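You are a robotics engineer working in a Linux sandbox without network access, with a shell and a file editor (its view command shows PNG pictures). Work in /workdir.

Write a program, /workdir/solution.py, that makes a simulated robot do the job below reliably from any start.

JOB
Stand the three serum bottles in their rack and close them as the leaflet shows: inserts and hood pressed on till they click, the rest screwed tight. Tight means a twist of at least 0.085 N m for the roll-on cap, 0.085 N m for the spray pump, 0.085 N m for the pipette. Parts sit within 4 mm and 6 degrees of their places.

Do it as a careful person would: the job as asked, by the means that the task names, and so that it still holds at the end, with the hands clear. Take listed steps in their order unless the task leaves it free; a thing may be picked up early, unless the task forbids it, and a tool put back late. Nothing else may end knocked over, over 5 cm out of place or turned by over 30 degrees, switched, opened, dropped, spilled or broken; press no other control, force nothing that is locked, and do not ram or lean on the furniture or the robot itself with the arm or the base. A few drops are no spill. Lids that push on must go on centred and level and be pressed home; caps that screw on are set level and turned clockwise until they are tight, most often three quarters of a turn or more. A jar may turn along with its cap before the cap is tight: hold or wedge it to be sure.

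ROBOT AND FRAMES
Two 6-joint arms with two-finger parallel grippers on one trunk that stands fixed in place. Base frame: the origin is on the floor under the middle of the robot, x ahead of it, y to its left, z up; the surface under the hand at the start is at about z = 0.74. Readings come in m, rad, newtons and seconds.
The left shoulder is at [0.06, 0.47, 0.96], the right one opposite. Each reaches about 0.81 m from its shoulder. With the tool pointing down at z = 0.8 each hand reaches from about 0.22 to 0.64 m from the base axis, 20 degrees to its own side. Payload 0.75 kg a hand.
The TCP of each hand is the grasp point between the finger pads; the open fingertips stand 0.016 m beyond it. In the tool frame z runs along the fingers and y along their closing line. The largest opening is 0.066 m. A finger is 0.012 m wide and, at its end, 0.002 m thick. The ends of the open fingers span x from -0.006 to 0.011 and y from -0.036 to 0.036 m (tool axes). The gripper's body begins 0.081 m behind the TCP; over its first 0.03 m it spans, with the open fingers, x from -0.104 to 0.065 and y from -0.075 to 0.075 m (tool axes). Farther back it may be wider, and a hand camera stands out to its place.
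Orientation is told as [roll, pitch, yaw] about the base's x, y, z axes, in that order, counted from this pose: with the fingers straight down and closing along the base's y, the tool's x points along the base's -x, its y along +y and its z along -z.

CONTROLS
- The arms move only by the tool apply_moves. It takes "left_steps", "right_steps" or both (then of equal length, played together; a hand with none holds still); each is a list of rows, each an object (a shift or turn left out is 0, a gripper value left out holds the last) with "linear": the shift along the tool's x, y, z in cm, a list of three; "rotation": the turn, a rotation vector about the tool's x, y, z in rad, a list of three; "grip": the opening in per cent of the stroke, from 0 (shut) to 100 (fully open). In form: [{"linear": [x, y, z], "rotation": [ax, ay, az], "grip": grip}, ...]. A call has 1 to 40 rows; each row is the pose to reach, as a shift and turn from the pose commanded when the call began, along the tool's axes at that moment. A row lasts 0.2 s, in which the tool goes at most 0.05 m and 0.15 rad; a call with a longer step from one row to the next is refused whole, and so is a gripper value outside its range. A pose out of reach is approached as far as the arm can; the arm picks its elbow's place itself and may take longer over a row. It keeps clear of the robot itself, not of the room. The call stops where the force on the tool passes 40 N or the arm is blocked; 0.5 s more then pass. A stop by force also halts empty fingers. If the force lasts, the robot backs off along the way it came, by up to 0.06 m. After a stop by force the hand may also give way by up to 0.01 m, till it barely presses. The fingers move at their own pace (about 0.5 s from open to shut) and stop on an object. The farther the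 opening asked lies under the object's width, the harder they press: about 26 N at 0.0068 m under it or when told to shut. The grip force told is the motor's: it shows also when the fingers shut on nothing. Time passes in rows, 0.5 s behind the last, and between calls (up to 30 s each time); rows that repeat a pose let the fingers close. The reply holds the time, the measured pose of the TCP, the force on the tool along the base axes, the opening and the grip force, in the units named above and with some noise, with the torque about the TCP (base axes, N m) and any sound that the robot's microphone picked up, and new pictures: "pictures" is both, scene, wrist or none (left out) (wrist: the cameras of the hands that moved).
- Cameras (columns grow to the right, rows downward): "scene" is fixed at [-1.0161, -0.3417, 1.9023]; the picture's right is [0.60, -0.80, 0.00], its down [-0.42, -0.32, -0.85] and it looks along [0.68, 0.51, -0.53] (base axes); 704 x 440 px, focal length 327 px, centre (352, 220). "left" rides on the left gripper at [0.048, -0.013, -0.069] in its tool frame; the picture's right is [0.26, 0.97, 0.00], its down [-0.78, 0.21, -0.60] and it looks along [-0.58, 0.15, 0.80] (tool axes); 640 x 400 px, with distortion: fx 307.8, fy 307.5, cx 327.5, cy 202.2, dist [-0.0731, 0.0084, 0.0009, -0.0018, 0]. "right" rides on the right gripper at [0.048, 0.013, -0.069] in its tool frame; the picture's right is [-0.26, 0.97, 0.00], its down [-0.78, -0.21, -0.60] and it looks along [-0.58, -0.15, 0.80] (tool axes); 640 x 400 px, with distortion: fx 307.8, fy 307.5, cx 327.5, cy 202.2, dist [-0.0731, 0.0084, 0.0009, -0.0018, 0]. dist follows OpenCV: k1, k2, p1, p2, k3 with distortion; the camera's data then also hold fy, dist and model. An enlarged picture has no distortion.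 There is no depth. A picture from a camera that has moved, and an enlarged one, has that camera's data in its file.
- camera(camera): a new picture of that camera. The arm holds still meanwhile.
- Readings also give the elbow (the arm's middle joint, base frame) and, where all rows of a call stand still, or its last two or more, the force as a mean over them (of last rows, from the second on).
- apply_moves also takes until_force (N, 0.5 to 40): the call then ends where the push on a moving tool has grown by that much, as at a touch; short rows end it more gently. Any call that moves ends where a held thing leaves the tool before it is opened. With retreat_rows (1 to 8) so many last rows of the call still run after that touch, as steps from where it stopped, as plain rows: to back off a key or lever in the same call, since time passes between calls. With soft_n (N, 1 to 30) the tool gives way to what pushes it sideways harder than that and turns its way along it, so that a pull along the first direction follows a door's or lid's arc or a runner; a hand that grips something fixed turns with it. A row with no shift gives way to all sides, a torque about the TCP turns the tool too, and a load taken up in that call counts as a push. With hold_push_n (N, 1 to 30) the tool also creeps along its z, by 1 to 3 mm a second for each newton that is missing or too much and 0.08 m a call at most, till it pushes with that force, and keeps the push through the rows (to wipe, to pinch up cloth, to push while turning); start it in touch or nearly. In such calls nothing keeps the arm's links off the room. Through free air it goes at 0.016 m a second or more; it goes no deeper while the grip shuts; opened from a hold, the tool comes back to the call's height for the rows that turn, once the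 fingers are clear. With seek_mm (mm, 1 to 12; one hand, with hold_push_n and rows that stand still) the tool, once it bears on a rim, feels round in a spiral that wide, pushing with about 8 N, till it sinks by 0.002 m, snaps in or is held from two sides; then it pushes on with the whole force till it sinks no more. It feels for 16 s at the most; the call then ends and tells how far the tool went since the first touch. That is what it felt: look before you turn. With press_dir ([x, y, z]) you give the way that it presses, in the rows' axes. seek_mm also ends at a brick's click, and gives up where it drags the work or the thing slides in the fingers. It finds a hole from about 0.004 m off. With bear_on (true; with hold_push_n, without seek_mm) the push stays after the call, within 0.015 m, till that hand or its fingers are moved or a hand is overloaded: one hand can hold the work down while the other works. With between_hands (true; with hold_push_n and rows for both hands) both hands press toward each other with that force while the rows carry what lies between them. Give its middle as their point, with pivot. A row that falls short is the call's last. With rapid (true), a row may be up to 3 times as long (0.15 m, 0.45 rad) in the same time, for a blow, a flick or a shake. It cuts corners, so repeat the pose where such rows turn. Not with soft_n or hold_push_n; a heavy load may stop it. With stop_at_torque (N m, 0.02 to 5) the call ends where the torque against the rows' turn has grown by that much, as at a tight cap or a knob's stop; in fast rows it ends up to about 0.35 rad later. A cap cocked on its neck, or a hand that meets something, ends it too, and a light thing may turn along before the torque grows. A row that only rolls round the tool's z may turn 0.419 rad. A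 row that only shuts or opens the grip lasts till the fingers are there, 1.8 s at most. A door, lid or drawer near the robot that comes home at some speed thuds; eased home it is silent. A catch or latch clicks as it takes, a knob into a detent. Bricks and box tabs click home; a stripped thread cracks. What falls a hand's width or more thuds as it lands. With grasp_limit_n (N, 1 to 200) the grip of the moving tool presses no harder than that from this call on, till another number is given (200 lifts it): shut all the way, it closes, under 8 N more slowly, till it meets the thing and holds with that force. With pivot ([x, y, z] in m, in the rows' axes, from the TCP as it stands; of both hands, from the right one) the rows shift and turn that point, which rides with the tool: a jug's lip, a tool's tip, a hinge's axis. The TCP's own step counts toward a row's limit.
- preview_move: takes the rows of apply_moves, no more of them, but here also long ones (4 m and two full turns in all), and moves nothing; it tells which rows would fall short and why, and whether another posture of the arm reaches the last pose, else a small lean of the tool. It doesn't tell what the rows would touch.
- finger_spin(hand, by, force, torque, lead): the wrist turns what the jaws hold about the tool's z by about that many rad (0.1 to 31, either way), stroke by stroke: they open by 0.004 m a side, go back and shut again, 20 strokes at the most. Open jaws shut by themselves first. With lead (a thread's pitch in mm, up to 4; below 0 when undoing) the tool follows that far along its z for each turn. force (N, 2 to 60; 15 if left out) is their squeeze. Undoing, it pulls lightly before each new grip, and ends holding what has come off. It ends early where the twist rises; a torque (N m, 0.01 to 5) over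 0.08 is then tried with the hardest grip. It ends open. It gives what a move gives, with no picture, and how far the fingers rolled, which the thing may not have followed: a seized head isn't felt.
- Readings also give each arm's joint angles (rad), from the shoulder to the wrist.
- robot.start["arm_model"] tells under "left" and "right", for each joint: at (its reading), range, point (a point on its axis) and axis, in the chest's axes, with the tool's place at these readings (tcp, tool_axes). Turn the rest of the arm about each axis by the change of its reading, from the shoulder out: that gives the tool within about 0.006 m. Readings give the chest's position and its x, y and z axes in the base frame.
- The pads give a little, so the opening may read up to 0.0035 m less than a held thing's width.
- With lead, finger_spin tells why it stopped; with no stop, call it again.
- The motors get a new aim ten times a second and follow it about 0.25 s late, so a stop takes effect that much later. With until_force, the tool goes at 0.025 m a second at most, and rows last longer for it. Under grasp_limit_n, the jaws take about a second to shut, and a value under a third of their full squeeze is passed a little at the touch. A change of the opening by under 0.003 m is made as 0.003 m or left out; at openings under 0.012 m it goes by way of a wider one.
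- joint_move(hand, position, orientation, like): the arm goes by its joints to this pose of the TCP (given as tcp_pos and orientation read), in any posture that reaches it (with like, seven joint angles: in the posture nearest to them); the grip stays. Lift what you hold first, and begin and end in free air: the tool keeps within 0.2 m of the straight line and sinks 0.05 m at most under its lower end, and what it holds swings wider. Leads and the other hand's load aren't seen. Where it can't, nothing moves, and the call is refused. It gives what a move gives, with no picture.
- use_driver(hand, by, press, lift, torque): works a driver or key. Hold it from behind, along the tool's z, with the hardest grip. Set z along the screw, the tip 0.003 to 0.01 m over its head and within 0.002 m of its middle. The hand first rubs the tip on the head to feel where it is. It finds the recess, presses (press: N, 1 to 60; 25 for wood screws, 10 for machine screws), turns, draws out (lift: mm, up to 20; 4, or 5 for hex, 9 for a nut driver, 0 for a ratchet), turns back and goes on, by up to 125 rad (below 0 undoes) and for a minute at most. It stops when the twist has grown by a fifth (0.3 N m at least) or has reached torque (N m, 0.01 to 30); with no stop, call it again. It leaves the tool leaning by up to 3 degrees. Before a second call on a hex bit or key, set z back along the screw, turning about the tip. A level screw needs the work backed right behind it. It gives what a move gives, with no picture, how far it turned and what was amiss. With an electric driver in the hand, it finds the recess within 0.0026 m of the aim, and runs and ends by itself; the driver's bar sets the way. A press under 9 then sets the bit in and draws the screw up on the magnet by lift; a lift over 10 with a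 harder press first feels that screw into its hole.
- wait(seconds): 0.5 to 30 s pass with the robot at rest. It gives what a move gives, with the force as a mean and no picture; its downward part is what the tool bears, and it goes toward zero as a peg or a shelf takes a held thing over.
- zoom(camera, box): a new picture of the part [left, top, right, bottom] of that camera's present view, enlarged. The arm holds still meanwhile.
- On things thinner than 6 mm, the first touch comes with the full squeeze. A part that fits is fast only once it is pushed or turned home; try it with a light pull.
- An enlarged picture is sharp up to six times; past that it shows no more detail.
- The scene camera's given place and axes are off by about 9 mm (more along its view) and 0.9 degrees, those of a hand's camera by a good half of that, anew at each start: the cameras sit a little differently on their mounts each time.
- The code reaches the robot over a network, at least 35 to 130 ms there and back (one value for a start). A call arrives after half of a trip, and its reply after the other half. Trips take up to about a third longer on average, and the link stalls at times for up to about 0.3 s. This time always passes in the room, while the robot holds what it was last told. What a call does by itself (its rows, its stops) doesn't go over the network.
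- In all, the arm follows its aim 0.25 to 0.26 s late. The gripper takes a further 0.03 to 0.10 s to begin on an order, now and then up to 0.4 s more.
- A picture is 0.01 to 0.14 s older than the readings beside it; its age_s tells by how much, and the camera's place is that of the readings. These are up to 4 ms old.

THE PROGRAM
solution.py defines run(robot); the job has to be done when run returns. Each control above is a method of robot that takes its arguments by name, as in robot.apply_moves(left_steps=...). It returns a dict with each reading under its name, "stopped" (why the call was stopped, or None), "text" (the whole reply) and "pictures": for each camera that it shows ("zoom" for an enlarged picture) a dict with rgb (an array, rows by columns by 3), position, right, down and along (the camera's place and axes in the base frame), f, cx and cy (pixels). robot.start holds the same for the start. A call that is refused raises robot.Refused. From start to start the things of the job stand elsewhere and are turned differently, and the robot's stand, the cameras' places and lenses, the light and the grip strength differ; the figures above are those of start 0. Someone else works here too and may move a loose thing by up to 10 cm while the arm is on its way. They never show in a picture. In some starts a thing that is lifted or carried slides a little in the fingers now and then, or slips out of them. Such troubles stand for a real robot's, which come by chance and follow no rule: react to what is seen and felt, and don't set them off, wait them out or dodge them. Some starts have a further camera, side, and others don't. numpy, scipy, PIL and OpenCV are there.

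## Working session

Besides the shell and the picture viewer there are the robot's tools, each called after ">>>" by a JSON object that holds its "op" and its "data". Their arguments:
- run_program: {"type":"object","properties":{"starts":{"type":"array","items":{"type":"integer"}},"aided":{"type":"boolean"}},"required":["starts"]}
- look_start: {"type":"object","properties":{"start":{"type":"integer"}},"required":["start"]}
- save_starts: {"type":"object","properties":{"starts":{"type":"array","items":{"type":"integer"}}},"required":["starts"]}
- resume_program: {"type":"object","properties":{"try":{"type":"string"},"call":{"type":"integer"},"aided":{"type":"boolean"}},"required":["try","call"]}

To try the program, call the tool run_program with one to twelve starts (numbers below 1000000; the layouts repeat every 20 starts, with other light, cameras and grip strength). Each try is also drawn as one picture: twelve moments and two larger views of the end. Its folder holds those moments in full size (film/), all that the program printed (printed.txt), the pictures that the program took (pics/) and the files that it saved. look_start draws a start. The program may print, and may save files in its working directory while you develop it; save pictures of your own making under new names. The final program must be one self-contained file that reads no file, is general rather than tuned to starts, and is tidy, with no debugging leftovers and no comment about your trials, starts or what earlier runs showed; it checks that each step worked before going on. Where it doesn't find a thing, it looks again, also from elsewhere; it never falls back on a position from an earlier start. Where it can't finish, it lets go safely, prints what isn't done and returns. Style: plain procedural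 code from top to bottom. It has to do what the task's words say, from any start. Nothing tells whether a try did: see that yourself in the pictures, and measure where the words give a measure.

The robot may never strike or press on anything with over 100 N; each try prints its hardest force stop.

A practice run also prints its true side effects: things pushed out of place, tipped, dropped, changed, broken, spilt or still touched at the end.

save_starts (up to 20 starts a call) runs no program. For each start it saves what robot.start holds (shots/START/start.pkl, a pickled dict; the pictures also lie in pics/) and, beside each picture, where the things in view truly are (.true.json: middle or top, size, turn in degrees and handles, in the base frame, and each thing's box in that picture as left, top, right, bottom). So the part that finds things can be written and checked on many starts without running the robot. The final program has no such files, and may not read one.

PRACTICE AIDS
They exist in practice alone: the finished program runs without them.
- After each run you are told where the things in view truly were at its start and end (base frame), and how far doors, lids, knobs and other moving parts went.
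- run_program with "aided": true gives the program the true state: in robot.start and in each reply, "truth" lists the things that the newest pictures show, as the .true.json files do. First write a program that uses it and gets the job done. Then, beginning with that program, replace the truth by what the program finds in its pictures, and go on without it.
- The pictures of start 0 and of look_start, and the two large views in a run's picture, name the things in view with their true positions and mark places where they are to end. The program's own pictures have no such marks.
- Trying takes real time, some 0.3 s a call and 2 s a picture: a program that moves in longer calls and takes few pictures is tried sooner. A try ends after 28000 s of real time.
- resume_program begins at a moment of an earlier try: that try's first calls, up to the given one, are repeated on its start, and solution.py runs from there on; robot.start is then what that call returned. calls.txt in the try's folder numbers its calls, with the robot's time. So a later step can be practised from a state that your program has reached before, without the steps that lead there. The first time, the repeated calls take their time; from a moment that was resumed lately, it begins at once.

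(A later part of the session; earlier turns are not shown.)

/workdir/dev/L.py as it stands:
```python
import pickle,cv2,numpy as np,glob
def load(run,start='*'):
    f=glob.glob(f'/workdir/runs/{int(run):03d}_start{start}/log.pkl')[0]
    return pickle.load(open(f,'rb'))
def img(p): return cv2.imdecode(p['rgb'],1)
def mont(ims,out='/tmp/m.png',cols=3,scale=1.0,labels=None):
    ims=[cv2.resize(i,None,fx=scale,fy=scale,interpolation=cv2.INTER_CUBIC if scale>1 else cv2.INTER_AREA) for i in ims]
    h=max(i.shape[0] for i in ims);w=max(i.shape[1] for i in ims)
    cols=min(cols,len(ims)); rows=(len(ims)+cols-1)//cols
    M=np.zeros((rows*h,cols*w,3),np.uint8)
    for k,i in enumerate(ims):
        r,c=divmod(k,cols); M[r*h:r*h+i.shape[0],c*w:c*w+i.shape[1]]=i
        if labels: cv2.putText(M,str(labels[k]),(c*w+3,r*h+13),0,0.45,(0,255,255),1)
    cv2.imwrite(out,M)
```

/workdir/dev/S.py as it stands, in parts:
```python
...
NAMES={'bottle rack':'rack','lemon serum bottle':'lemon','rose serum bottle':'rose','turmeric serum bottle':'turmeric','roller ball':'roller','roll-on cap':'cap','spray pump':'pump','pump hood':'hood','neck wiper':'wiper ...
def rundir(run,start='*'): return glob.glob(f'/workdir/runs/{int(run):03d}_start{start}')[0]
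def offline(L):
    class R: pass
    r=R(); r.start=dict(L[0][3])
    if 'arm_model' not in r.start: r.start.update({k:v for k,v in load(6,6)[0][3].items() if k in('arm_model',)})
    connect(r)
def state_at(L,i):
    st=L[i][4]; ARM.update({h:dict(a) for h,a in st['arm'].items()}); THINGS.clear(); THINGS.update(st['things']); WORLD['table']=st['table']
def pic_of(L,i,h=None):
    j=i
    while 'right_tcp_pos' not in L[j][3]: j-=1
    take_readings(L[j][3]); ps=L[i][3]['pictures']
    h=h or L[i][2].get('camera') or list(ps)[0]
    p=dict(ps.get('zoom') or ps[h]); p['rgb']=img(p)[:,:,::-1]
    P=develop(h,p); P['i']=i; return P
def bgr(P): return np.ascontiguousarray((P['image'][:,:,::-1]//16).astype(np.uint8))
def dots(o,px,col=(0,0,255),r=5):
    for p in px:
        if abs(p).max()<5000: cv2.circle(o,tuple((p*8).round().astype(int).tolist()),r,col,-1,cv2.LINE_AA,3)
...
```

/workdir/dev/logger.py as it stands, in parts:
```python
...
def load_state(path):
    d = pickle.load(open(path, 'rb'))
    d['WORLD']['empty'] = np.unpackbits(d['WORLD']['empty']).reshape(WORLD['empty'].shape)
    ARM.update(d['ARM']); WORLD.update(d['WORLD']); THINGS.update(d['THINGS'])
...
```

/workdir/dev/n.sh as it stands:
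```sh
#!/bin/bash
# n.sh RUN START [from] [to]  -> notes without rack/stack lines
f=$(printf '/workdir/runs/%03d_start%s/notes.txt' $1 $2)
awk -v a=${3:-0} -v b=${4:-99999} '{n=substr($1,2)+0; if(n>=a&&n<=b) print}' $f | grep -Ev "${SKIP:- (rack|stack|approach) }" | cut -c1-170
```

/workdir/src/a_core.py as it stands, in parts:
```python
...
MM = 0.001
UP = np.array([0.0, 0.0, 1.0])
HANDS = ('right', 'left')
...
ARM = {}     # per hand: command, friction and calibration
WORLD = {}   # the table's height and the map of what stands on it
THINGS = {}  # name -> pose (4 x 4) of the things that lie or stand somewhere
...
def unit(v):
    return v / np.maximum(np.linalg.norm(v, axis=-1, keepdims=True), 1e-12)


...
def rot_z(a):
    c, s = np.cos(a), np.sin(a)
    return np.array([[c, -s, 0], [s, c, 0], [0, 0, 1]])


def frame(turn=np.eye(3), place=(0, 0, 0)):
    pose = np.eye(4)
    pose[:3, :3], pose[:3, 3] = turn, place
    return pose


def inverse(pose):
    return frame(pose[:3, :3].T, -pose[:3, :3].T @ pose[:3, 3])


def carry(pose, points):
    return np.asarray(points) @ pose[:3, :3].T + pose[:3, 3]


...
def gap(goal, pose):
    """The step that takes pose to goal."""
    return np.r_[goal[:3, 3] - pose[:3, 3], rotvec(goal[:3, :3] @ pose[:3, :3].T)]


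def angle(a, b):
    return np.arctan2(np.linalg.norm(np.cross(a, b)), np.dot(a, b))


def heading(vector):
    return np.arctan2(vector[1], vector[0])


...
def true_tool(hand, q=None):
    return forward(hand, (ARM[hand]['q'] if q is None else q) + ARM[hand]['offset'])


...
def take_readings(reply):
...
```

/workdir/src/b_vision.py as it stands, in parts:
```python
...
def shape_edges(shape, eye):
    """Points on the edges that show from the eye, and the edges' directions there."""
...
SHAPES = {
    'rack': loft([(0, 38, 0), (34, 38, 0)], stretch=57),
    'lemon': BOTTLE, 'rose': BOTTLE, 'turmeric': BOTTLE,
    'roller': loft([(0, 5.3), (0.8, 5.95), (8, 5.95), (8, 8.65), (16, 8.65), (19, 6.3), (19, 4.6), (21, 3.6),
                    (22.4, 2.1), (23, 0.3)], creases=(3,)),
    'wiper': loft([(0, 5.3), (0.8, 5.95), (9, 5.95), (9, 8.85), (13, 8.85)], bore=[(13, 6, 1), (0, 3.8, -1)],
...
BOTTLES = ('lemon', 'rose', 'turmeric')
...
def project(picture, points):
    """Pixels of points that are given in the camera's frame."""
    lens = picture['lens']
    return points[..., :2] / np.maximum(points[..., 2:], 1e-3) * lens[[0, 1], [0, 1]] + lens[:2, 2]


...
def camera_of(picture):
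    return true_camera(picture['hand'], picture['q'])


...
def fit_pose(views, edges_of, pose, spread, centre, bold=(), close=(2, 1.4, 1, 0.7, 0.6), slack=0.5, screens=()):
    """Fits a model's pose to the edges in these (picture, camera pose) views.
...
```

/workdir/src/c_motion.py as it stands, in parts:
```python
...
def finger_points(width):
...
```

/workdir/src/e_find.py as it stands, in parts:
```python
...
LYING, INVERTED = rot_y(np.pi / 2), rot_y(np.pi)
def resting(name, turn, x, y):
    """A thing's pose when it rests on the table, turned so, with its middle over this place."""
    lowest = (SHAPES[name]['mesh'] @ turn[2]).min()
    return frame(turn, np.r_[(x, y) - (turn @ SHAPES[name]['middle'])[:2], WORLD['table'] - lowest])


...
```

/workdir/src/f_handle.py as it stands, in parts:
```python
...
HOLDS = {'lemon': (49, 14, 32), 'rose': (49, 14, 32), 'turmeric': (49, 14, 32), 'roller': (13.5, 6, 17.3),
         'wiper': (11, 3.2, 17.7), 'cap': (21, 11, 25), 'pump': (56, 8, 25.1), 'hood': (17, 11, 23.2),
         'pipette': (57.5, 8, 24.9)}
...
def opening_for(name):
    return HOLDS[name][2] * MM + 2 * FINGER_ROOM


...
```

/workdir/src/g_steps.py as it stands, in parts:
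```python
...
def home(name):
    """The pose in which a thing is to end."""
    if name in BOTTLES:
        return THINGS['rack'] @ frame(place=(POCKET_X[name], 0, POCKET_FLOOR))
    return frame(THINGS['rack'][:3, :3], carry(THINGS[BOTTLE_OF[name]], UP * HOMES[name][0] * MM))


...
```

```bash
cd /workdir; for s in 42 45 46; do echo == $s; SKIP=' (rack|stack|approach|inspect|STEP) ' dev/n.sh 31 $s | awk '!/ held / || ($5<0.8)' | awk '!/ stroke / || ($3>11)' | cut -c1-130; done
```

```text
== 42
#152 direct rose 1.48 right -24.0
#186 left rose 19.0 [0.0,0.0] 0.07 ros@[452,-126,789] y94 t2 ros@[452,-126,789] y94 t2
#191 seat rose 0.90 [-0.0,-0.9,0.5] 1.52 ros@[451,-127,788] y95 t0
#201 direct lemon 1.15 right -17.0
#225 left lemon 19.0 [0.0,0.0] 19.0 lem@[456,-185,806] y-176 t1 lem@[456,-185,806] y-176 t1
#238 left lemon 19.0 [0.0,0.0] 1.04 lem@[456,-186,788] y-176 t1 lem@[456,-186,788] y-176 t1
#243 seat lemon 0.92 [0.4,0.6,-1.1] 1.26 lem@[456,-186,788] y-176 t0
#252 direct turmeric 0.23 right -0.00
#279 left turmeric 19.0 [0.0,0.0] 17.1 tur@[446,-67,806] y-176 t1 tur@[446,-67,806] y-176 t1
#294 left turmeric 19.0 [0.0,0.0] 1.27 tur@[447,-65,788] y-175 t1 tur@[447,-65,788] y-175 t1
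#299 seat turmeric 0.98 [0.9,0.7,0.5] 1.39 tur@[447,-66,788] y-176 t0
#309 direct roller 2.17 right 60.0
#336 left roller 8.0 [0.0,0.0] 2.98 rol@[456,-186,831] y-41 t3 lem@[456,-186,788] y-176 t0
#342 seat roller 0.96 [-0.1,-0.3,1.1] 1.55 rol@[455,-186,829] y-38 t0
#356 pressed roller right 0.00 20 snap rol@[455,-186,828] y-38 t0
#369 direct wiper 0.06 right -0.00
#396 left wiper 9.0 [0.0,0.0] 1.97 wip@[448,-64,823] y13 t0 tur@[447,-65,789] y-176 t2
#402 seat wiper 0.98 [-0.4,-0.2,1.4] 0.60 wip@[446,-66,823] y16 t0
#421 pressed wiper right 0.00 17 snap wip@[447,-66,822] y20 t1
#432 direct cap inf None False
#432 relay cap 3.00 right [508.4,-466.7,752.1]
#464 direct cap 2.46 right 55.0
#493 left cap 29.0 [0.0,0.0] 26.7 cap@[456,-186,854] y132 t1 lem@[456,-186,788] y-176 t0
#511 left cap 22.0 [0.0,0.0] 6.0 cap@[457,-186,833] y132 t0 lem@[456,-186,788] y-176 t0
#517 seat cap 1.00 [0.1,-0.2,5.9] 0.74 cap@[456,-186,833] y132 t0
#517 strokes cap right 0.00 3.3
#578 stroke 12.8 6 1 1 3 4 5 11 cap@[456,-186,827] y141 t0  y-179 t0
#604 stroke 13.3 1 12 11 17 11 14 20 15 21 21 12 20 18 20 15 13 15 15 19 25 27 cap@[456,-186,827] y128 t0  y-179 t0
#611 seat cap 1.00 [0.2,-0.5,0.1] 0.35 cap@[456,-186,827] y129 t0
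#620 direct pump 3.6 right -65.0
#620 relay pump 2.53 right [409.6,-517.9,752.1]
#635 held pump 23.9 0.77 [-0.7,-0.3,0.0,-24.7]
#657 direct pump 2.27 right -45.0
#701 left pump 60.0 [0.0,0.0] 17.5 pum@[451,-128,822] y162 t0 ros@[451,-127,788] y95 t0
#704 held pump 23.9 0.61 [0.3,0.2,-0.3,23.2]
#713 left pump 14.5 [0.0,0.0] 6.1 pum@[452,-126,813] y161 t0 ros@[452,-126,788] y94 t0
#719 seat pump 0.97 [0.1,-0.1,6.2] 0.17 pum@[452,-126,813] y162 t0
#719 strokes pump right 0.00 3.3
#783 stroke 12.8 1 2 2 -1 -1 9 14 pum@[451,-126,807] y168 t0 8] y91 t0
#797 stroke 13.0 12 14 16 17 20 17 19 23 28 pum@[451,-126,807] y159 t0 8] y91 t0
#804 seat pump 0.96 [-0.9,0.5,0.8] 0.25 pum@[451,-126,807] y159 t0
#813 direct hood 0.18 right -0.00
#838 left hood 21.6 [0.0,0.0] 9.4 hoo@[452,-125,851] y-19 t1 ros@[451,-126,788] y92 t0
#848 left hood 6.8 [0.0,0.0] 1.23 hoo@[452,-125,842] y-19 t1 ros@[451,-126,788] y93 t0
#854 seat hood 0.93 [-0.6,-1.0,2.6] 2.41 hoo@[452,-126,843] y-25 t0
#869 pressed hood right 0.00 23 snap hoo@[451,-126,841] y-24 t1
#881 direct pipette 2.48 right 55.0
#914 left pipette 64.0 [0.0,0.0] 22.4 pip@[447,-66,833] y153 t0 tur@[447,-66,788] y-176 t0
#925 left pipette 17.3 [0.0,0.0] 6.2 pip@[447,-66,817] y153 t0 tur@[447,-66,788] y-176 t0
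#931 seat pipette 0.93 [-1.2,0.0,6.7] 0.35 pip@[447,-66,817] y153 t0
#931 strokes pipette right 0.00 3.3
#994 stroke 13.2 0 3 -0 0 3 7 11 7 pip@[447,-66,811] y152 t1  y-178 t1
#1000 stroke 13.6 12 pip@[446,-66,811] y152 t0  y-179 t0
#1009 stroke 13.7 9 19 21 21 pip@[447,-66,811] y150 t0  y-179 t0
#1016 seat pipette 0.97 [-0.8,0.7,1.6] 0.97 pip@[447,-66,811] y151 t0
== 45
#150 direct rose 2.75 right -45.0
#150 relay rose 2.36 left [306.0,-54.0,739.5]
#177 left rose 19.0 [0.0,0.0] 18.7 ros@[484,-100,806] y165 t0 ros@[484,-100,806] y165 t0
#185 left rose 19.0 [0.0,0.0] 18.8 ros@[483,-100,806] y166 t0 ros@[483,-100,806] y166 t0
#198 left rose 19.0 [1.3,0.0] 18.7 ros@[485,-101,806] y165 t0 ros@[485,-101,806] y165 t0
#211 left rose 19.0 [-1.3,0.0] 0.67 ros@[483,-101,788] y165 t1 ros@[483,-101,788] y165 t1
#216 seat rose 0.95 [-0.3,-0.4,0.5] 1.31 ros@[483,-102,788] y165 t0
#226 direct lemon 1.12 right 17.0
#248 left lemon 19.0 [0.0,0.0] 18.2 lem@[499,-43,806] y166 t1 lem@[499,-43,806] y166 t1
#259 left lemon 19.0 [0.0,0.0] 0.57 lem@[498,-43,789] y166 t1 lem@[498,-43,789] y166 t1
#264 seat lemon 0.96 [0.6,0.2,0.3] 0.65 lem@[499,-43,788] y166 t0
#273 direct turmeric 0.21 right -0.00
#296 left turmeric 19.0 [0.0,0.0] 19.9 tur@[470,-159,806] y76 t0 tur@[470,-159,806] y76 t0
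#305 left turmeric 19.0 [0.0,0.0] 19.9 tur@[470,-159,806] y75 t1 tur@[470,-159,806] y75 t1
#320 left turmeric 19.0 [1.3,0.0] 23.5 tur@[472,-159,810] y75 t1 tur@[472,-159,810] y75 t1
#335 left turmeric 19.0 [-1.3,0.0] 1.95 tur@[468,-159,788] y76 t0 tur@[468,-159,788] y76 t0
#340 seat turmeric 0.97 [-0.6,-0.0,0.2] 0.87 tur@[468,-160,788] y76 t0
#349 direct roller 2.54 right 65.0
#361 TROUBLE the roller cannot be put in its place as it is held
#386 direct roller 2.12 right -45.0
#413 left roller 8.0 [0.0,0.0] 2.99 rol@[499,-43,831] y-56 t1 lem@[499,-43,788] y166 t0
#419 seat roller 1.00 [0.3,0.4,1.4] 1.00 rol@[499,-43,829] y-55 t0
#434 pressed roller right 16.0 20 snap rol@[497,-44,828] y-56 t3
#446 direct wiper 0.08 right -0.00
#473 left wiper 9.0 [0.0,0.0] 1.49 wip@[468,-159,823] y-7 t0 tur@[468,-160,788] y76 t0
#479 seat wiper 0.98 [0.1,0.2,1.3] 0.73 wip@[468,-160,823] y-7 t0
#494 pressed wiper right 0.00 23 snap wip@[468,-160,822] y-8 t1
#507 direct cap 2.75 right -45.0
#507 relay cap 2.51 right [436.0,-467.1,751.9]
#532 left cap 29.0 [0.0,0.0] 22.7 cap@[498,-43,849] y-70 t0 lem@[498,-43,788] y166 t0
#543 left cap 22.0 [0.0,0.0] 6.3 cap@[499,-43,833] y-71 t0 lem@[499,-43,788] y166 t0
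#549 seat cap 1.00 [0.1,-0.2,5.9] 0.54 cap@[499,-43,833] y-71 t0
#549 strokes cap right 16.0 1.50
#636 stroke 12.0 7 4 1 0 cap@[497,-44,827] y-31 t0 ] y164 t0
#643 stroke 12.8 11 19 cap@[498,-43,827] y-63 t0 ] y163 t0
#669 stroke 13.3 12 18 20 24 17 16 16 14 15 13 17 9 15 18 18 16 18 22 28 33 cap@[498,-44,827] y-73 t0 ] y163 t0
#676 seat cap 0.98 [0.2,0.2,0.3] 0.23 cap@[498,-43,827] y-73 t0
#686 direct pump 3.6 right 45.0
#686 relay pump 2.75 right [434.3,-455.1,752.0]
#700 held pump 24.1 0.79 [0.1,-0.0,0.2,3.4]
#716 direct pump 2.28 right -50.0
#761 left pump 60.0 [0.0,0.0] 19.6 pum@[483,-102,826] y157 t0 ros@[483,-102,788] y165 t0
#764 held pump 24.1 0.62 [-0.2,-0.1,-0.2,-53.3]
#774 left pump 14.5 [0.0,0.0] 6.7 pum@[484,-102,813] y156 t1 ros@[483,-101,788] y165 t1
#780 seat pump 0.86 [0.4,-0.2,5.8] 0.44 pum@[483,-101,813] y156 t0
#780 strokes pump right 0.00 3.3
#841 stroke 12.4 3 4 1 -1 1 12 pum@[483,-101,807] y171 t0 ] y163 t0
#859 stroke 12.7 13 13 12 13 15 19 18 19 18 19 21 20 20 pum@[483,-101,807] y154 t0 ] y163 t0
#866 seat pump 0.87 [-0.4,0.2,1.2] 0.33 pum@[483,-101,807] y154 t0
#878 direct hood 0.38 right -9.0
#904 left hood 21.6 [0.0,0.0] 11.7 hoo@[483,-101,853] y-91 t0 ros@[483,-101,788] y163 t0
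#913 left hood 6.8 [0.0,0.0] 2.01 hoo@[484,-101,843] y-91 t1 ros@[484,-101,788] y164 t0
#919 seat hood 0.92 [-0.5,-0.7,2.8] 0.36 hoo@[483,-102,843] y-92 t0
#933 pressed hood right 10.0 17 snap hoo@[483,-102,841] y-93 t0
#944 direct pipette inf None False
#944 relay pipette 3.2 right [343.8,-439.8,751.9]
#975 direct pipette 2.16 right -60.0
#1019 left pipette 64.0 [0.0,0.0] 22.9 pip@[466,-160,834] y-38 t0 tur@[468,-160,788] y76 t1
#1029 left pipette 17.3 [0.0,0.0] 5.0 pip@[468,-159,817] y-38 t0 tur@[468,-159,788] y76 t0
#1035 seat pipette 0.91 [0.1,0.3,4.8] 1.20 pip@[468,-159,817] y-38 t0
#1035 strokes pipette right 0.00 3.3
#1120 stroke 11.7 -0 2 5 2 1 2 7 7 pip@[468,-160,811] y12 t0 8] y73 t0
#1128 stroke 12.6 7 16 pip@[468,-160,811] y-31 t0 8] y73 t0
#1136 stroke 12.6 23 20 19 pip@[469,-160,811] y-34 t0 8] y73 t0
#1143 seat pipette 0.97 [-0.4,0.3,1.0] 0.52 pip@[468,-160,811] y-34 t0
== 46
#147 direct rose 0.29 right -0.00
#178 left rose 19.0 [0.0,0.0] 20.1 ros@[468,-66,807] y-86 t1 ros@[468,-66,807] y-86 t1
#189 left rose 19.0 [0.0,0.0] 18.6 ros@[467,-67,806] y-86 t1 ros@[467,-67,806] y-86 t1
#204 left rose 19.0 [1.3,0.0] 18.9 ros@[469,-66,806] y-86 t1 ros@[469,-66,806] y-86 t1
#226 left rose 19.0 [-1.3,0.0] 0.67 ros@[467,-67,788] y-86 t1 ros@[467,-67,788] y-86 t1
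#231 seat rose 0.99 [-0.4,0.4,0.3] 0.55 ros@[467,-67,788] y-86 t0
#242 direct lemon 2.71 right -38.0
#242 relay lemon 1.42 left [321.0,-63.0,740.6]
#275 direct lemon 0.26 right -0.00
#310 left lemon 19.0 [0.0,0.0] 4.0 lem@[470,-128,792] y-87 t1 lem@[470,-128,792] y-87 t1
#315 seat lemon 0.95 [-0.8,-1.0,0.2] 0.17 lem@[470,-128,788] y-87 t0
#326 direct turmeric 1.24 left -17.0
#361 left turmeric 19.0 [0.0,0.0] 1.75 tur@[463,-8,788] y-177 t1 tur@[463,-8,788] y-177 t1
#366 seat turmeric 0.90 [0.2,-0.6,-0.1] 1.84 tur@[463,-7,788] y-177 t0
#381 direct roller 3.5 right 65.0
#381 relay roller 2.99 right [342.5,-479.9,749.2]
#414 direct roller 2.14 right -50.0
#442 left roller 8.0 [0.0,0.0] 1.67 rol@[470,-128,829] y128 t1 lem@[470,-128,788] y-87 t0
#448 seat roller 0.99 [0.0,0.2,1.1] 0.59 rol@[470,-127,829] y128 t0
#464 pressed roller right 0.00 26 snap rol@[470,-128,828] y129 t0
#475 direct wiper 0.75 right -9.0
#503 left wiper 9.0 [0.0,0.0] 0.60 wip@[460,-10,824] y-53 t4 tur@[462,-8,789] y-177 t3
#509 seat wiper 0.97 [0.1,0.4,1.2] 0.09 wip@[464,-7,823] y-53 t0
#527 pressed wiper right 16.0 23 snap wip@[462,-9,822] y-52 t1
#538 direct cap 3.3 right -65.0
#538 relay cap 2.86 right [371.1,-143.9,753.0]
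#541 TROUBLE the cap is no longer where it was
#583 direct cap inf None False
#583 relay cap 4.1 right [352.2,-500.6,753.0]
#614 direct cap 2.14 right -50.0
#635 left cap 29.0 [0.0,0.0] 26.7 cap@[471,-128,853] y-169 t0 lem@[470,-127,788] y-87 t0
#656 left cap 22.0 [0.0,0.0] 5.7 cap@[470,-127,833] y-169 t0 lem@[471,-127,788] y-87 t0
#662 seat cap 0.98 [-0.1,0.3,5.8] 0.48 cap@[470,-127,833] y-169 t0
#662 strokes cap right 0.00 3.3
#725 stroke 12.4 0 5 5 6 10 12 cap@[470,-127,828] y-153 t0 ] y-90 t0
#740 stroke 12.6 11 10 9 10 14 13 15 17 20 25 cap@[471,-127,827] y-164 t0 ] y-90 t0
#747 seat cap 0.95 [-0.0,0.1,-0.4] 0.19 cap@[470,-127,827] y-164 t0
#757 direct pump 2.39 right -45.0
#795 left pump 60.0 [0.0,0.0] 17.5 pum@[468,-67,822] y166 t1 ros@[467,-67,788] y-86 t0
#798 held pump 23.8 0.67 [0.1,-0.0,-0.0,15.9]
#810 left pump 14.5 [0.0,0.0] 5.6 pum@[467,-67,813] y166 t1 ros@[467,-67,788] y-87 t1
#816 seat pump 0.93 [0.4,-0.2,5.7] 0.59 pum@[467,-67,813] y166 t0
#816 strokes pump right 0.00 3.3
#915 stroke 12.6 1 -2 -0 11 pum@[467,-67,807] y173 t0 ] y-90 t0
#931 stroke 12.8 11 21 18 18 19 16 19 23 23 pum@[467,-67,807] y163 t0 ] y-90 t0
#938 seat pump 0.93 [-0.9,0.3,1.2] 0.29 pum@[467,-68,807] y164 t0
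#947 direct hood 0.28 right -0.00
#978 left hood 21.6 [0.0,0.0] 11.5 hoo@[467,-67,853] y-64 t1 ros@[467,-68,788] y-89 t0
#992 left hood 6.8 [0.0,0.0] 1.45 hoo@[467,-67,843] y-64 t0 ros@[467,-67,788] y-88 t0
#998 seat hood 0.95 [-0.2,-0.2,2.0] 0.18 hoo@[467,-67,843] y-63 t0
#1020 pressed hood right 10.0 26 snap hoo@[466,-69,841] y-61 t2
#1031 direct pipette 2.73 right 65.0
#1031 relay pipette 2.65 right [321.4,-179.6,753.0]
#1073 left pipette 64.0 [0.0,0.0] 22.1 pip@[463,-9,833] y177 t1 tur@[463,-8,788] y-177 t0
#1089 left pipette 17.3 [0.0,0.0] 6.9 pip@[464,-7,817] y178 t0 tur@[464,-7,788] y-177 t0
#1095 seat pipette 0.93 [-0.6,-0.0,5.6] 0.16 pip@[464,-7,817] y178 t0
#1095 strokes pipette right 10.0 1.00
#1212 stroke 12.0 4 -2 pip@[462,-8,811] y-143 t1  y-178 t1
#1219 stroke 12.5 14 pip@[463,-8,811] y-170 t0  y-180 t0
#1243 stroke 12.9 10 6 13 10 12 12 15 12 15 20 17 17 19 26 32 pip@[463,-8,811] y174 t0  y-180 t0
#1250 seat pipette 0.96 [-0.4,-1.1,1.0] 0.88 pip@[463,-8,811] y174 t0
```

```bash
cd /workdir/dev; SKIP=xxx ./n.sh 31 40 938 962; SKIP=xxx ./n.sh 31 41 1185 1210; SKIP=xxx ./n.sh 31 45 349 386; SKIP=xxx ./n.sh 31 47 1049 1066; cat > h2.py <<'E'
from S import *
import sys
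for st,i in ((40,961),(41,1209)):
    L=load(31,st); offline(L); load_state(rundir(31,st)+'/st_pipette.pkl'); state_at(L,i); 
    arm=ARM['right']; hold=inverse(arm['grip']); print(st,'hold',hold[:3,3]*1000,'tilt',np.degrees(np.arctan2(-hold[0,2],-hold[2,2])), 'thing axis now',(true_tool('right')@arm['grip'])[:3,2], 'tool z',true_tool('right')[:3,2], 'roll',true_tool('right')[2,1])
    pose=resting('pipette',rot_z(0.5)@LYING,0.4,-0.5); pose=pose@frame(rot_z(heading(-pose[2])))
    for s in np.add.outer((0,np.pi),(0,0.15,-0.15,0.3,-0.3)).ravel():
        t=pose@frame(rot_z(s))@hold; print('  spin %.2f toolz %.2f lowest finger %.1f'%(s,t[2,2],(carry(t,finger_points(opening_for('pipette')))[:,2].min()-WORLD['table'])*1000))
E
python3 h2.py
```

```text
#938 STEP pipette
#948 inspect pipette 0.84 0.84 [605.8,-443.3,752.6]
#948 direct pipette inf None False
#948 relay pipette 2.98 right [403.9,-515.1,751.9]
#951 approach pipette 0.70 [606.2,-443.5,752.1]
#953 approach pipette 0.67 [606.1,-443.1,751.9]
#960 held pipette 23.9 1.00 [1.3,0.9,-3.8,70.9]
#960 TROUBLE the pipette cannot be put down as it is held
#962 TROUBLE the pipette cannot be put down as it is held
#1185 STEP pipette
#1194 inspect pipette 0.84 0.87 [340.7,-469.8,751.7]
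#1194 direct pipette inf None False
#1194 relay pipette 2.70 right [314.8,-202.3,751.5]
#1197 approach pipette 0.72 [340.8,-469.4,751.2]
#1199 approach pipette 0.71 [340.5,-469.3,750.9]
#1208 held pipette 23.5 0.99 [1.1,0.4,-3.7,84.5]
#1208 TROUBLE the pipette cannot be put down as it is held
#1210 TROUBLE the pipette cannot be put down as it is held
#349 inspect roller 0.94 1.00 [357.7,9.0,748.8]
#349 direct roller 2.54 right 65.0
#353 approach roller 0.74 [357.5,8.5,748.4]
#355 approach roller 0.71 [357.5,8.8,748.5]
#361 held roller 15.9 0.96 [-0.5,0.1,-0.9,-198.4]
#361 TROUBLE the roller cannot be put in its place as it is held
#368 held roller 15.9 0.95 [-0.7,-0.2,0.5,-30.7]
#376 STEP roller
#386 inspect roller 0.94 1.00 [300.0,-473.4,748.6]
#386 direct roller 2.12 right -45.0
#1049 stroke 13.7 22 20 21 pum@[569,-235,807] y-176 t0 ] y-90 t0
#1054 rack 0.69 [0.0,0.1,0.1,-1.0]
#1055 stack 0.76 [-0.2,4.1,1.5]
#1056 seat pump 0.95 [-0.2,-3.4,2.2] 0.09 pum@[569,-235,807] y-176 t0
#1058 rack 0.75 [-0.1,0.1,0.2,6.0]
#1059 stack 0.47 [-1.0,6.9,0.1]
#1060 seat pump 0.96 [-0.1,-3.5,3.3] 0.06 pum@[569,-235,807] y-176 t0
#1063 rack 0.72 [-0.4,-0.7,-0.2,-3.9]
#1064 stack 0.40 [1.5,5.4,-0.9]
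#1065 seat pump 0.88 [0.3,-3.1,7.0] 0.41 pum@[569,-235,807] y-176 t0
#1065 TROUBLE the pump does not sit in its place
40 hold [-4.24 -0.88 59.82] tilt -103.84776249772331 thing axis now [ 0.88  0.46 -0.06] tool z [ 0.16  0.09 -0.98] roll 0.0021771115018540477
  spin 0.00 toolz -0.97 lowest finger -1.0
  spin 0.15 toolz -0.96 lowest finger -4.1
  spin -0.15 toolz -0.96 lowest finger -3.7
  spin 0.30 toolz -0.93 lowest finger -6.8
  spin -0.30 toolz -0.93 lowest finger -6.1
  spin 3.14 toolz 0.97 lowest finger -71.0
  spin 3.29 toolz 0.96 lowest finger -76.0
  spin 2.99 toolz 0.96 lowest finger -76.1
  spin 3.44 toolz 0.93 lowest finger -78.9
  spin 2.84 toolz 0.93 lowest finger -79.3
41 hold [-3.2 -0.4 60.9] tilt -94.78481709574008 thing axis now [ 0.59  0.81 -0.07] tool z [ 0.01  0.01 -1.  ] roll -0.0018490855773836935
  spin 0.00 toolz -1.00 lowest finger -1.1
  spin 0.15 toolz -0.99 lowest finger -4.0
  spin -0.15 toolz -0.99 lowest finger -4.0
  spin 0.30 toolz -0.95 lowest finger -6.7
  spin -0.30 toolz -0.95 lowest finger -6.5
  spin 3.14 toolz 1.00 lowest finger -68.4
  spin 3.29 toolz 0.99 lowest finger -73.4
  spin 2.99 toolz 0.99 lowest finger -73.6
  spin 3.44 toolz 0.95 lowest finger -76.6
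  spin 2.84 toolz 0.95 lowest finger -76.8
```

```bash
cd /workdir/dev; python3 g5.py 31 40 pipette rack 952 960; cp /tmp/m.png /tmp/m1.png; python3 g5.py 31 47 pump rose 1052 1065 q
```

```text
952 ay/pick/slide/follow 3,-415,753] y30 t90 [594,-198,757] y148 t0  [-1.8,-0.2,-1.4] w36.9 
953 etch/relay/pick/look 3,-415,753] y30 t90 [594,-198,757] y148 t0  [-2.4,-0.1,-1.0] w36.9 
954 ay/pick/slide/follow 3,-415,753] y30 t90 [594,-198,757] y148 t0  [-2.3,-0.9,-0.4] w36.9 
955 /settle/slide/follow 3,-415,753] y30 t90 [594,-198,757] y148 t0  [-5.9,-0.9,-0.5] w36.9 
956 /settle/slide/follow 3,-415,753] y30 t90 [594,-198,757] y148 t0  [8.3,1.4,-1.8] w36.9 
957 lay/pick/set_fingers 2,-415,753] y70 t90 [594,-198,757] y148 t0 [14.7,-240.2,12.1] [-0.8,0.2,-0.3] w23.9 
958 ay/pick/slide/follow 3,-416,782] y159 t90 [594,-198,757] y148 t0 [15.3,-240.9,41.8] [7.4,0.3,-1.1] w23.9 
959 etch/relay/pick/look 2,-416,782] y36 t90 [594,-198,757] y148 t0 [14.3,-241.0,42.0] [-2.1,-0.6,-1.2] w23.9 
```

View /tmp/m1.png

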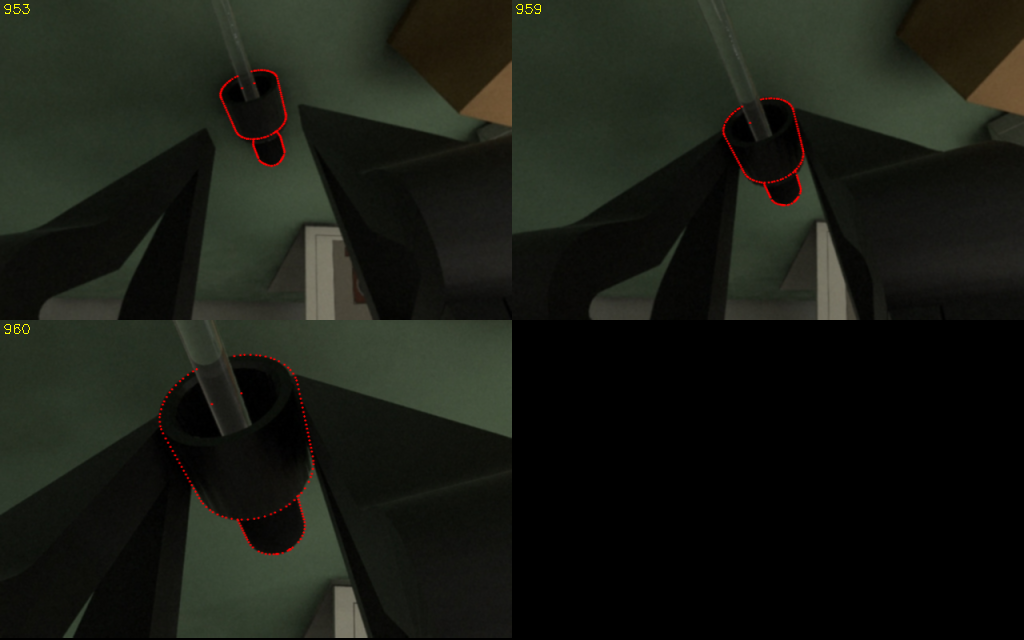

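View /tmp/m.png

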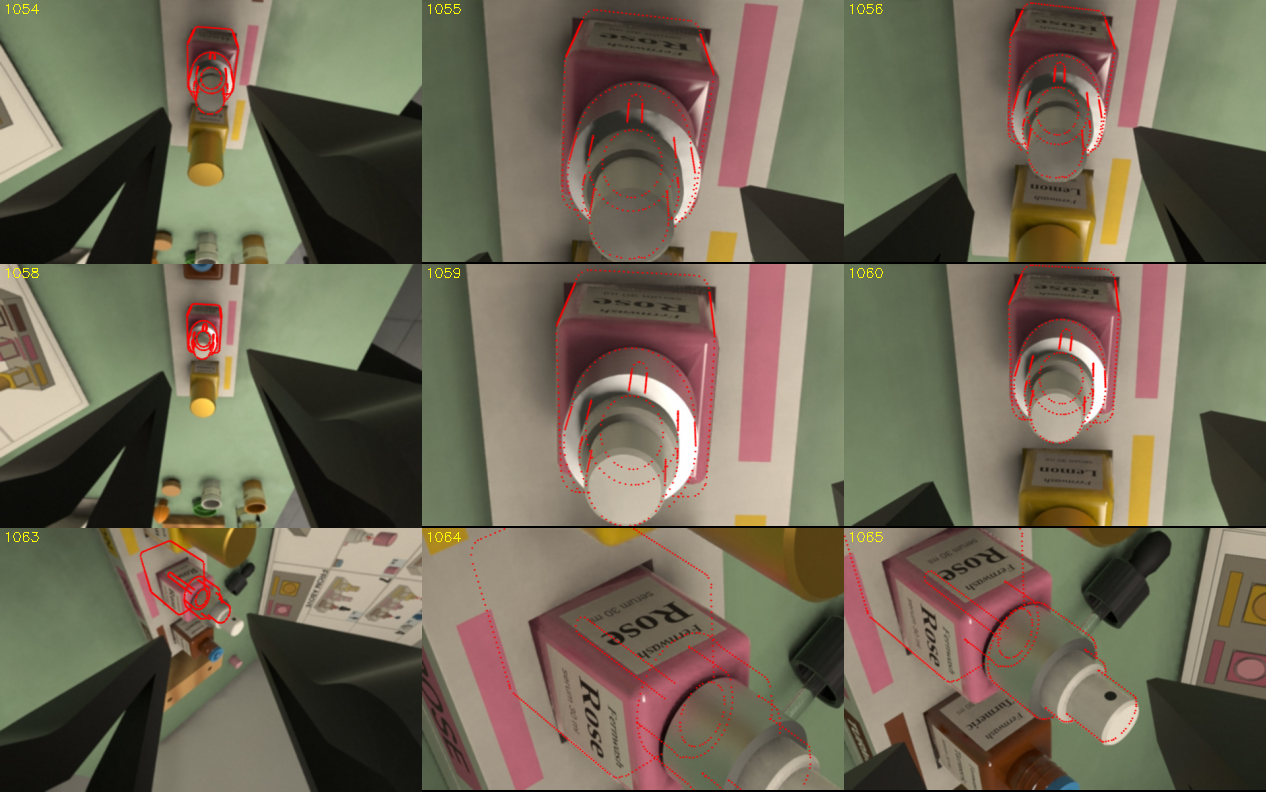

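```bash
cd /workdir/dev; SKIP=xxx ./n.sh 31 41 148 244; python3 g5.py 31 41 rose rack 153 166; cat > h3.py <<'E'
from S import *
import sys
rows=[]
for run,st in [(31,s) for s in (40,41,42,45,46,47)]+[(30,3)]:
    L=load(run,st); offline(L); acc={}
    for i in range(2,len(L)-1):
        if 'set_on' in L[i][1] and 'right_tcp_pos' in L[i][3] and ('settle' in L[i][1] or 'lower' in L[i][1]):
            state_at(L,i); take_readings(L[i][3])
            h=[h for h in HANDS if ARM[h]['held']][0]; n=ARM[h]['held']
            if n not in BOTTLES: continue
            T={NAMES[t['name']]:t for t in L[i][3]['truth'] if t['name'] in NAMES}
            if n not in T or 'rack' not in T: continue
            tool=true_tool(h); P=tool@ARM[h]['grip']; est=carry(P,UP*0.036)-carry(THINGS['rack'],UP*0.017); tr=np.array(T[n]['centre'])-T['rack']['centre']
            yaw=((np.degrees(heading(P[:3,0])-heading(THINGS['rack'][:3,0]))-(T[n]['yaw']-T['rack']['yaw']))+45)%90-45
            cam=camera_of(dict(hand=h,q=ARM[h]['q']))[:3,3]-P[:3,3]; u=unit(cam*[1,1,0]); v=np.cross(UP,u); out=unit((P[:3,3]-ARM[h]['shoulder'])*[1,1,0])
            e=(tr-est)*1000; off=(P[:3,3]-home(n)[:3,3])*1000
            acc.setdefault((n,h,'lower' in L[i][1] ),[]).append([e[0],e[1],e[2],e@u,e@v,yaw,off@out,np.degrees(angle(tool[:3,2],-UP)),*u[:2]])
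    for k,v in acc.items():
        if not k[2]: print(st,k[0],k[1],len(v),np.mean(v,0).round(1), 'lower out', np.mean(acc[k[:2]+(True,)],0)[6].round(1))
E
python3 h3.py
```

```text
#148 inspect rose 0.86 1.00 [404.3,-106.2,740.5]
#148 direct rose 1.65 right -24.0
#148 relay rose 1.45 right [621.0,-540.0,739.1]
#152 approach rose 0.68 [404.3,-105.8,739.8]
#154 approach rose 0.75 [404.6,-106.0,739.5]
#160 held rose 31.3 0.88 [0.2,-0.2,-0.1,-14.8]
#161 TROUBLE the rose has slipped out of the fingers
#164 STEP rose
#218 inspect rose 0.90 1.00 [433.5,-48.1,756.5]
#218 direct rose 2.47 left 65.0
#222 approach rose 0.85 [434.0,-48.5,756.2]
#224 approach rose 0.83 [434.2,-48.4,756.1]
#230 held rose 31.3 0.91 [-0.3,0.0,0.3,-7.4]
#234 held rose 31.3 0.86 [-4.8,-0.3,2.4,44.5]
#234 rack 0.94 [-0.1,0.3,-0.2,0.5]
#237 held rose 31.3 0.89 [-0.1,0.0,0.2,-1.9]
#237 rack 0.93 [0.3,0.1,-0.3,1.6]
#244 left rose 19.0 [0.0,0.0] 19.7 ros@[521,-12,806] y73 t1 ros@[521,-12,806] y73 t1
153 ch/pick/slide/follow [407,-106,776] y147 t0 [520,-10,757] y74 t0  [-3.2,-2.4,-0.1] w44.1 
154 step/fetch/pick/look [407,-106,776] y147 t0 [520,-10,757] y74 t0  [-0.4,-0.8,0.2] w44.1 
155 ch/pick/slide/follow [407,-106,776] y147 t0 [520,-10,757] y74 t0  [3.8,2.4,0.1] w44.1 
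156 /settle/slide/follow [407,-106,776] y147 t0 [520,-10,757] y74 t0  [-5.0,-3.9,1.4] w44.1 
157 tch/pick/set_fingers [407,-106,776] y147 t0 [520,-10,757] y74 t0 [-113.7,-94.3,0.4] [-0.8,-0.5,1.7] w31.3 
158 ch/pick/slide/follow [405,-107,798] y147 t1 [520,-10,757] y74 t0 [-115.5,-95.5,22.2] [3.9,3.0,-2.6] w31.3 
159 step/fetch/pick/look [405,-107,798] y147 t1 [520,-10,757] y74 t0 [-115.5,-95.5,22.3] [3.6,3.1,-2.3] w31.3 
161 set_on/travel/follow [428,-13,756] y-167 t90 [520,-10,757] y74 t0  [-0.6,-0.1,0.4] w0.0 stopped in row 7 (right hand): the held thing left the tool; the commanded pose 
162 e_hands/relax/follow [428,-13,756] y-167 t90 [520,-10,757] y74 t0  [0.4,0.7,-2.2] w0.0 
163 ee_hands/set_fingers [428,-13,756] y-167 t90 [520,-10,757] y74 t0  [1.0,0.7,-2.2] w11.9 
164 e_hands/slide/follow [428,-13,756] y-167 t90 [520,-10,757] y74 t0  [-2.4,-2.0,-1.7] w11.9 
165 res_of/travel/follow [428,-13,756] y-167 t90 [520,-10,757] y74 t0  [-1.4,-1.3,-1.7] w11.9 
166 vey/pictures_of/look [428,-13,756] y-167 t90 [520,-10,757] y74 t0  [-1.2,-1.0,-1.4] w11.9 
40 rose right 3 [ 0.5 -0.2 -0.5 -0.2  0.5 -0.6 -0.1  7.9 -0.7 -0.7] lower out 0.5
40 lemon right 1 [ 0.4 -0.1 -0.  -0.3  0.4  0.3  0.2 24.  -0.7 -0.7] lower out -0.2
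40 turmeric right 15 [-0.3 -1.2  0.1  1.   0.6  0.5  0.1 29.7 -0.7 -0.7] lower out 1.0
41 rose left 15 [ 0.3 -0.2 -1.1 -0.4 -0.   0.5 -0.1 62.  -0.8  0.6] lower out 1.3
41 lemon right 30 [ 0.2  1.8 -1.4 -1.7 -0.5  0.8  1.5 14.5 -0.4 -0.9] lower out 0.5
41 turmeric left 10 [ 0.1  0.3 -0.6 -0.1 -0.3  0.1  0.8 23.5 -1.   0.1] lower out 0.5
42 rose right 2 [ 0.3  0.3  1.  -0.3 -0.4  1.2 -0.1 21.4 -1.   0.2] lower out 0.6
42 lemon right 4 [-1.3  0.2 -1.   0.1 -1.3  0.8  0.1 16.5 -0.2 -1. ] lower out 0.6
42 turmeric right 8 [ 0.4 -0.3 -0.4  0.1  0.4 -0.5  0.2  1.1 -0.3 -1. ] lower out 0.1
45 rose right 15 [ 0.1 -0.1 -0.6 -0.1 -0.   0.7  0.6 45.4 -0.9  0.4] lower out 0.5
45 lemon right 2 [ 0.8 -1.1  0.4 -0.3 -1.4 -0.  -0.2 15.2  0.7  0.7] lower out 0.4
45 turmeric right 22 [ 0.8 -0.1 -1.6 -0.3  0.8  0.4  0.9  0.7 -0.5 -0.8] lower out 0.2
46 rose right 30 [ 0.4  0.7 -0.7 -0.3 -0.8 -0.9 -0.2  0.9 -1.   0.2] lower out 0.7
46 lemon right 5 [-0.2  0.8  0.  -0.7 -0.3 -0.6 -0.5  1.1 -0.1 -1. ] lower out 0.3
46 turmeric left 8 [-0.5 -0.7 -1.4 -0.5  0.7  0.1 -0.5 16.2 -0.3  1. ] lower out -0.4
47 rose right 60 [ 0.1 -0.2 -0.5  0.  -0.1 -0.9  0.  34.8 -0.3 -0.7] lower out 0.6
47 lemon right 1 [ 1.7  1.  -2.2 -1.3  1.4  0.4 -0.   8.3 -0.2 -1. ] lower out -0.0
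47 turmeric right 12 [ 0.2 -0.4 -0.1  0.4 -0.2  0.  -0.  37.4  0.9 -0.4] lower out 0.2
3 rose right 2 [ 0.3 -0.4 -0.9 -0.4  0.4 -0.1  0.2  0.7 -1.   0.1] lower out 0.7
3 lemon right 1 [ 0.3 -0.1  0.7  0.1  0.3 -0.1 -0.3  0.8 -0.1 -1. ] lower out 0.1
3 turmeric right 2 [ 0.1 -0.1  0.3  0.1  0.2 -0.1  0.2  0.8 -0.1 -1. ] lower out 0.2
```

View /tmp/m.png

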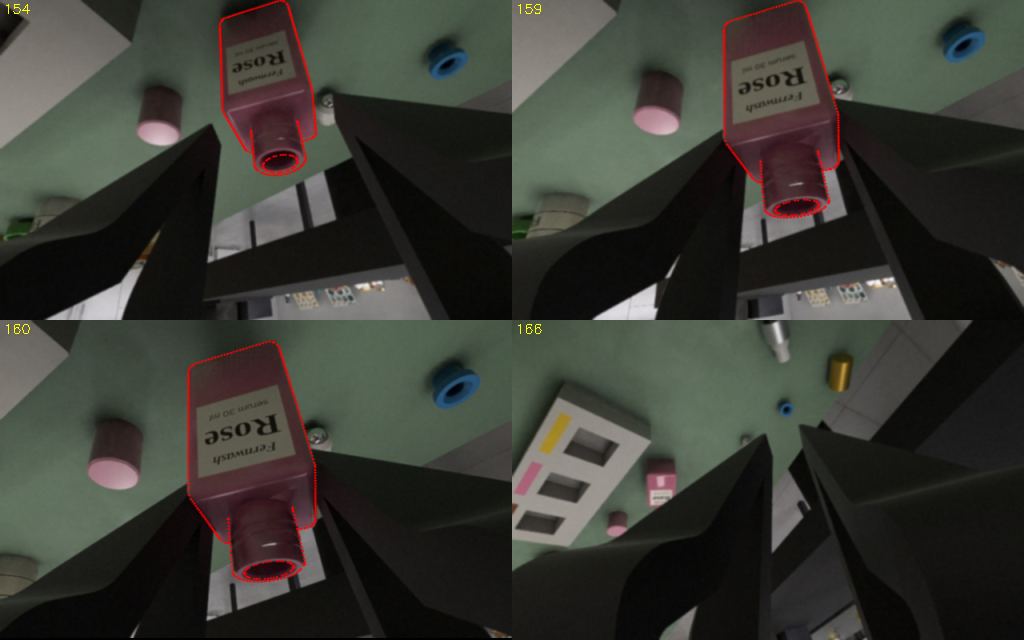

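```bash
cd /workdir/dev; cat > h4.py <<'E'
from S import *
import sys
for run,st in [(int(a.split(':')[0]),int(a.split(':')[1])) for a in sys.argv[1:]]:
    L=load(run,st); offline(L); i=2
    while i<len(L)-1:
        if L[i][1].endswith('do_step/press/follow'):
            state_at(L,i); take_readings(L[i-1][3]); h=[h for h in HANDS if h+'_steps' in L[i][2]][0]; t0=true_tool(h); tip=carry(t0,[0.003,0,0.016]); n=WORLD_n=L[i][4]['small']['placed'][-1]
            out=unit((tip-ARM[h]['shoulder'])*[1,1,0]); side=np.cross(UP,out); s=''
            while L[i][1].endswith('do_step/press/follow'):
                take_readings(L[i][3]); d=(carry(true_tool(h),[0.003,0,0.016])-tip)*1000; F=ARM[h]['force']
                s+=' | %.1f %.1f %.1f F%.0f,%.0f,%.0f'%(d@out,d@side,d[2],F@out,F@side,F[2]); i+=1
            print(st,n,h[0],'lean out %.0f side %.0f'%(np.degrees(t0[:3,2]@out),np.degrees(t0[:3,2]@side)),'|'.join(s.split('|')[1::2]+s.split('|')[-1:]))
        i+=1
E
python3 h4.py 31:40 31:41 31:45 31:46 31:42
```

```text
40 roller r lean out 22 side 3  -1.5 -0.1 -0.7 F5,0,8 | -3.7 -0.1 -1.6 F2,0,13 | -5.6 -0.7 -1.5 F2,-0,18 | -7.0 -1.4 -1.7 F10,-1,25 | -8.1 -2.2 -1.4 F6,-1,32 | -8.8 -2.6 -3.3 F10,-2,36
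40 wiper r lean out 10 side 2  -2.6 -0.3 -0.2 F4,-0,8 | -1.9 0.2 -0.6 F4,-1,14 | -2.5 0.2 -1.6 F8,-1,14
40 hood r lean out 16 side -0  -1.5 0.3 -0.3 F3,-1,7 | -3.8 -0.9 -1.3 F1,-1,12| -3.8 -0.9 -1.3 F1,-1,12
41 roller r lean out 11 side 1  -0.5 0.2 -0.2 F7,-1,8 | -2.7 0.4 -0.9 F10,-0,14 | -3.0 0.5 -1.0 F10,-1,19 | -2.4 0.3 -2.0 F4,-1,26| -2.4 0.3 -2.0 F4,-1,26
41 wiper l lean out 22 side -2  -1.8 0.4 -0.4 F9,-0,8 | -3.1 0.2 -0.6 F8,-1,14 | -4.8 0.2 -0.5 F13,-0,19 | -4.9 0.1 -1.3 F14,-0,22
41 hood r lean out 27 side -1  -3.5 0.2 -2.0 F2,0,8 | -5.2 -0.1 -2.1 F4,0,14 | -5.4 -0.2 -2.5 F-1,-2,16
45 roller r lean out 16 side 0  -1.7 0.4 -0.5 F0,-1,7 | -2.3 0.2 -0.7 F3,-0,12 | -2.8 0.2 -1.5 F5,-2,15
45 wiper r lean out 0 side 0  -0.2 -0.0 -0.1 F4,-0,9 | -0.1 0.6 -0.4 F4,-1,15 | -0.5 0.1 -1.3 F2,-1,18| -0.5 0.1 -1.3 F2,-1,18
45 hood r lean out 10 side 1  -0.4 0.4 -0.4 F4,-1,7 | -1.3 0.3 -1.4 F4,-1,12| -1.3 0.3 -1.4 F4,-1,12
46 roller r lean out 1 side 0  -0.0 -0.0 -0.2 F2,-0,10 | -0.4 -0.7 -0.6 F-2,1,14 | -0.5 -1.0 -0.8 F3,1,20 | -1.2 -0.8 -1.8 F8,1,23
46 wiper r lean out 16 side -0  -0.1 -0.3 -0.3 F7,0,9 | -1.8 -0.5 -0.7 F6,1,14 | -3.0 -0.9 -1.7 F7,1,18| -3.0 -0.9 -1.7 F7,1,18
46 hood r lean out 10 side 1  -1.9 -0.7 -1.1 F-5,0,5 | -2.8 -0.9 -1.5 F1,1,12 | -3.2 -0.6 -2.1 F4,0,19 | -2.9 -0.2 -2.7 F5,1,23
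42 roller r lean out 0 side 0  -0.2 0.0 -0.1 F2,0,5 | -0.6 -0.3 -0.4 F5,1,14 | -1.0 -0.1 -1.3 F2,0,14
42 wiper r lean out 0 side -0  -0.2 -0.2 -0.3 F4,-1,7 | -0.5 0.1 -1.4 F-0,1,12| -0.5 0.1 -1.4 F-0,1,12
42 hood r lean out 0 side 0  -0.4 0.1 -0.2 F2,1,9 | -0.2 -0.2 -0.4 F2,1,14 | -0.7 0.4 -1.5 F4,1,19| -0.7 0.4 -1.5 F4,1,19
```

```bash
cd /workdir/dev; cat > h5.py <<'E'
from S import *
import sys
name=sys.argv[1]; ims=[]; labs=[]
def squared(name, grip):
    centre = UP*HOLDS[name][0]*MM
    axis = unit(grip[:3,2]*[1,0,1]); turn=np.c_[np.cross([0,1,0],axis),[0,1,0],axis]
    return frame(turn, carry(grip,centre)*[1,0,1]-turn@centre)
for run,st in [(31,s) for s in (40,41,42,45,46)]+[(30,3)]:
    L=load(run,st); offline(L)
    for i in range(2,len(L)-1):
        if L[i][1].endswith('pick/measure_held/enlarge'):
            state_at(L,i); h=L[i][2]['camera']; arm=ARM[h]
            if arm['held']!=name: continue
            p=pic_of(L,i,h); centre=UP*HOLDS[name][0]*MM; g0=squared(name,arm['grip']); s='%d %d tilt %4.0f'%(st,i,np.degrees(np.arctan2(-inverse(g0)[0,2],-inverse(g0)[2,2])))
            for glass in (SHAPES[name]['glass'],0):
                shape=dict(SHAPES[name],glass=glass)
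                g,share=fit_pose([(p,arm['mount'])],lambda eye:shape_edges(shape,eye),g0,[0.004,0.0005,0.004,0.012,0.12,0.012],centre,bold=(3,),close=(1.4,0.8,0.5,0.35),slack=0)
                s+='  %.2f %s'%(share,(gap(g@frame(place=centre),g0@frame(place=centre))*1000).round(1))
            print(s)
            o=cv2.convertScaleAbs(bgr(p),alpha=2.5); C=inverse(arm['mount'])@g; dots(o,project(p,carry(C,shape_edges(shape,inverse(C)[:3,3])[0])),r=8); ims.append(o[:,120:520]); labs.append(i)
mont(ims,cols=4,scale=0.9,labels=labs)
E
python3 h5.py pipette
```

```text
40 960 tilt -100  0.96 [ 1.3  0.9 -3.8  5.  69.1 20.4]  0.95 [ 0.8  0.2 -1.9  0.9 25.2  1. ]
41 1208 tilt  -90  0.91 [ 0.7  0.2 -1.9 -0.7 37.9  3.7]  0.89 [ 0.7  0.  -1.5 -0.2 27.6 -4.1]
42 893 tilt   55  0.92 [-0.2  0.1 -0.3  3.6 -1.3  4.3]  0.93 [-0.2  0.1 -0.3  4.1 -1.   4.7]
45 955 tilt  -90  0.87 [  0.3  -0.1   0.1  -0.8 -14.7  -0.9]  0.88 [ 0.6  0.1 -1.4  0.5 22.7  3.1]
45 987 tilt  -60  0.89 [ 0.2  0.1 -1.3  0.1 10.  -2. ]  0.89 [ 0.2  0.  -1.3  1.5 10.4 -3.2]
46 1044 tilt   65  0.99 [-0.  -0.  -0.2 -0.8 -8.1 -2.6]  0.99 [ 0.1 -0.1 -0.3  0.5 -3.8 -1.1]
3 880 tilt   65  0.87 [-0.7  0.1 -0.4 -1.  -4.3 -0.1]  0.89 [-0.7  0.  -0.4 -0.2 -6.1  1.2]
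```

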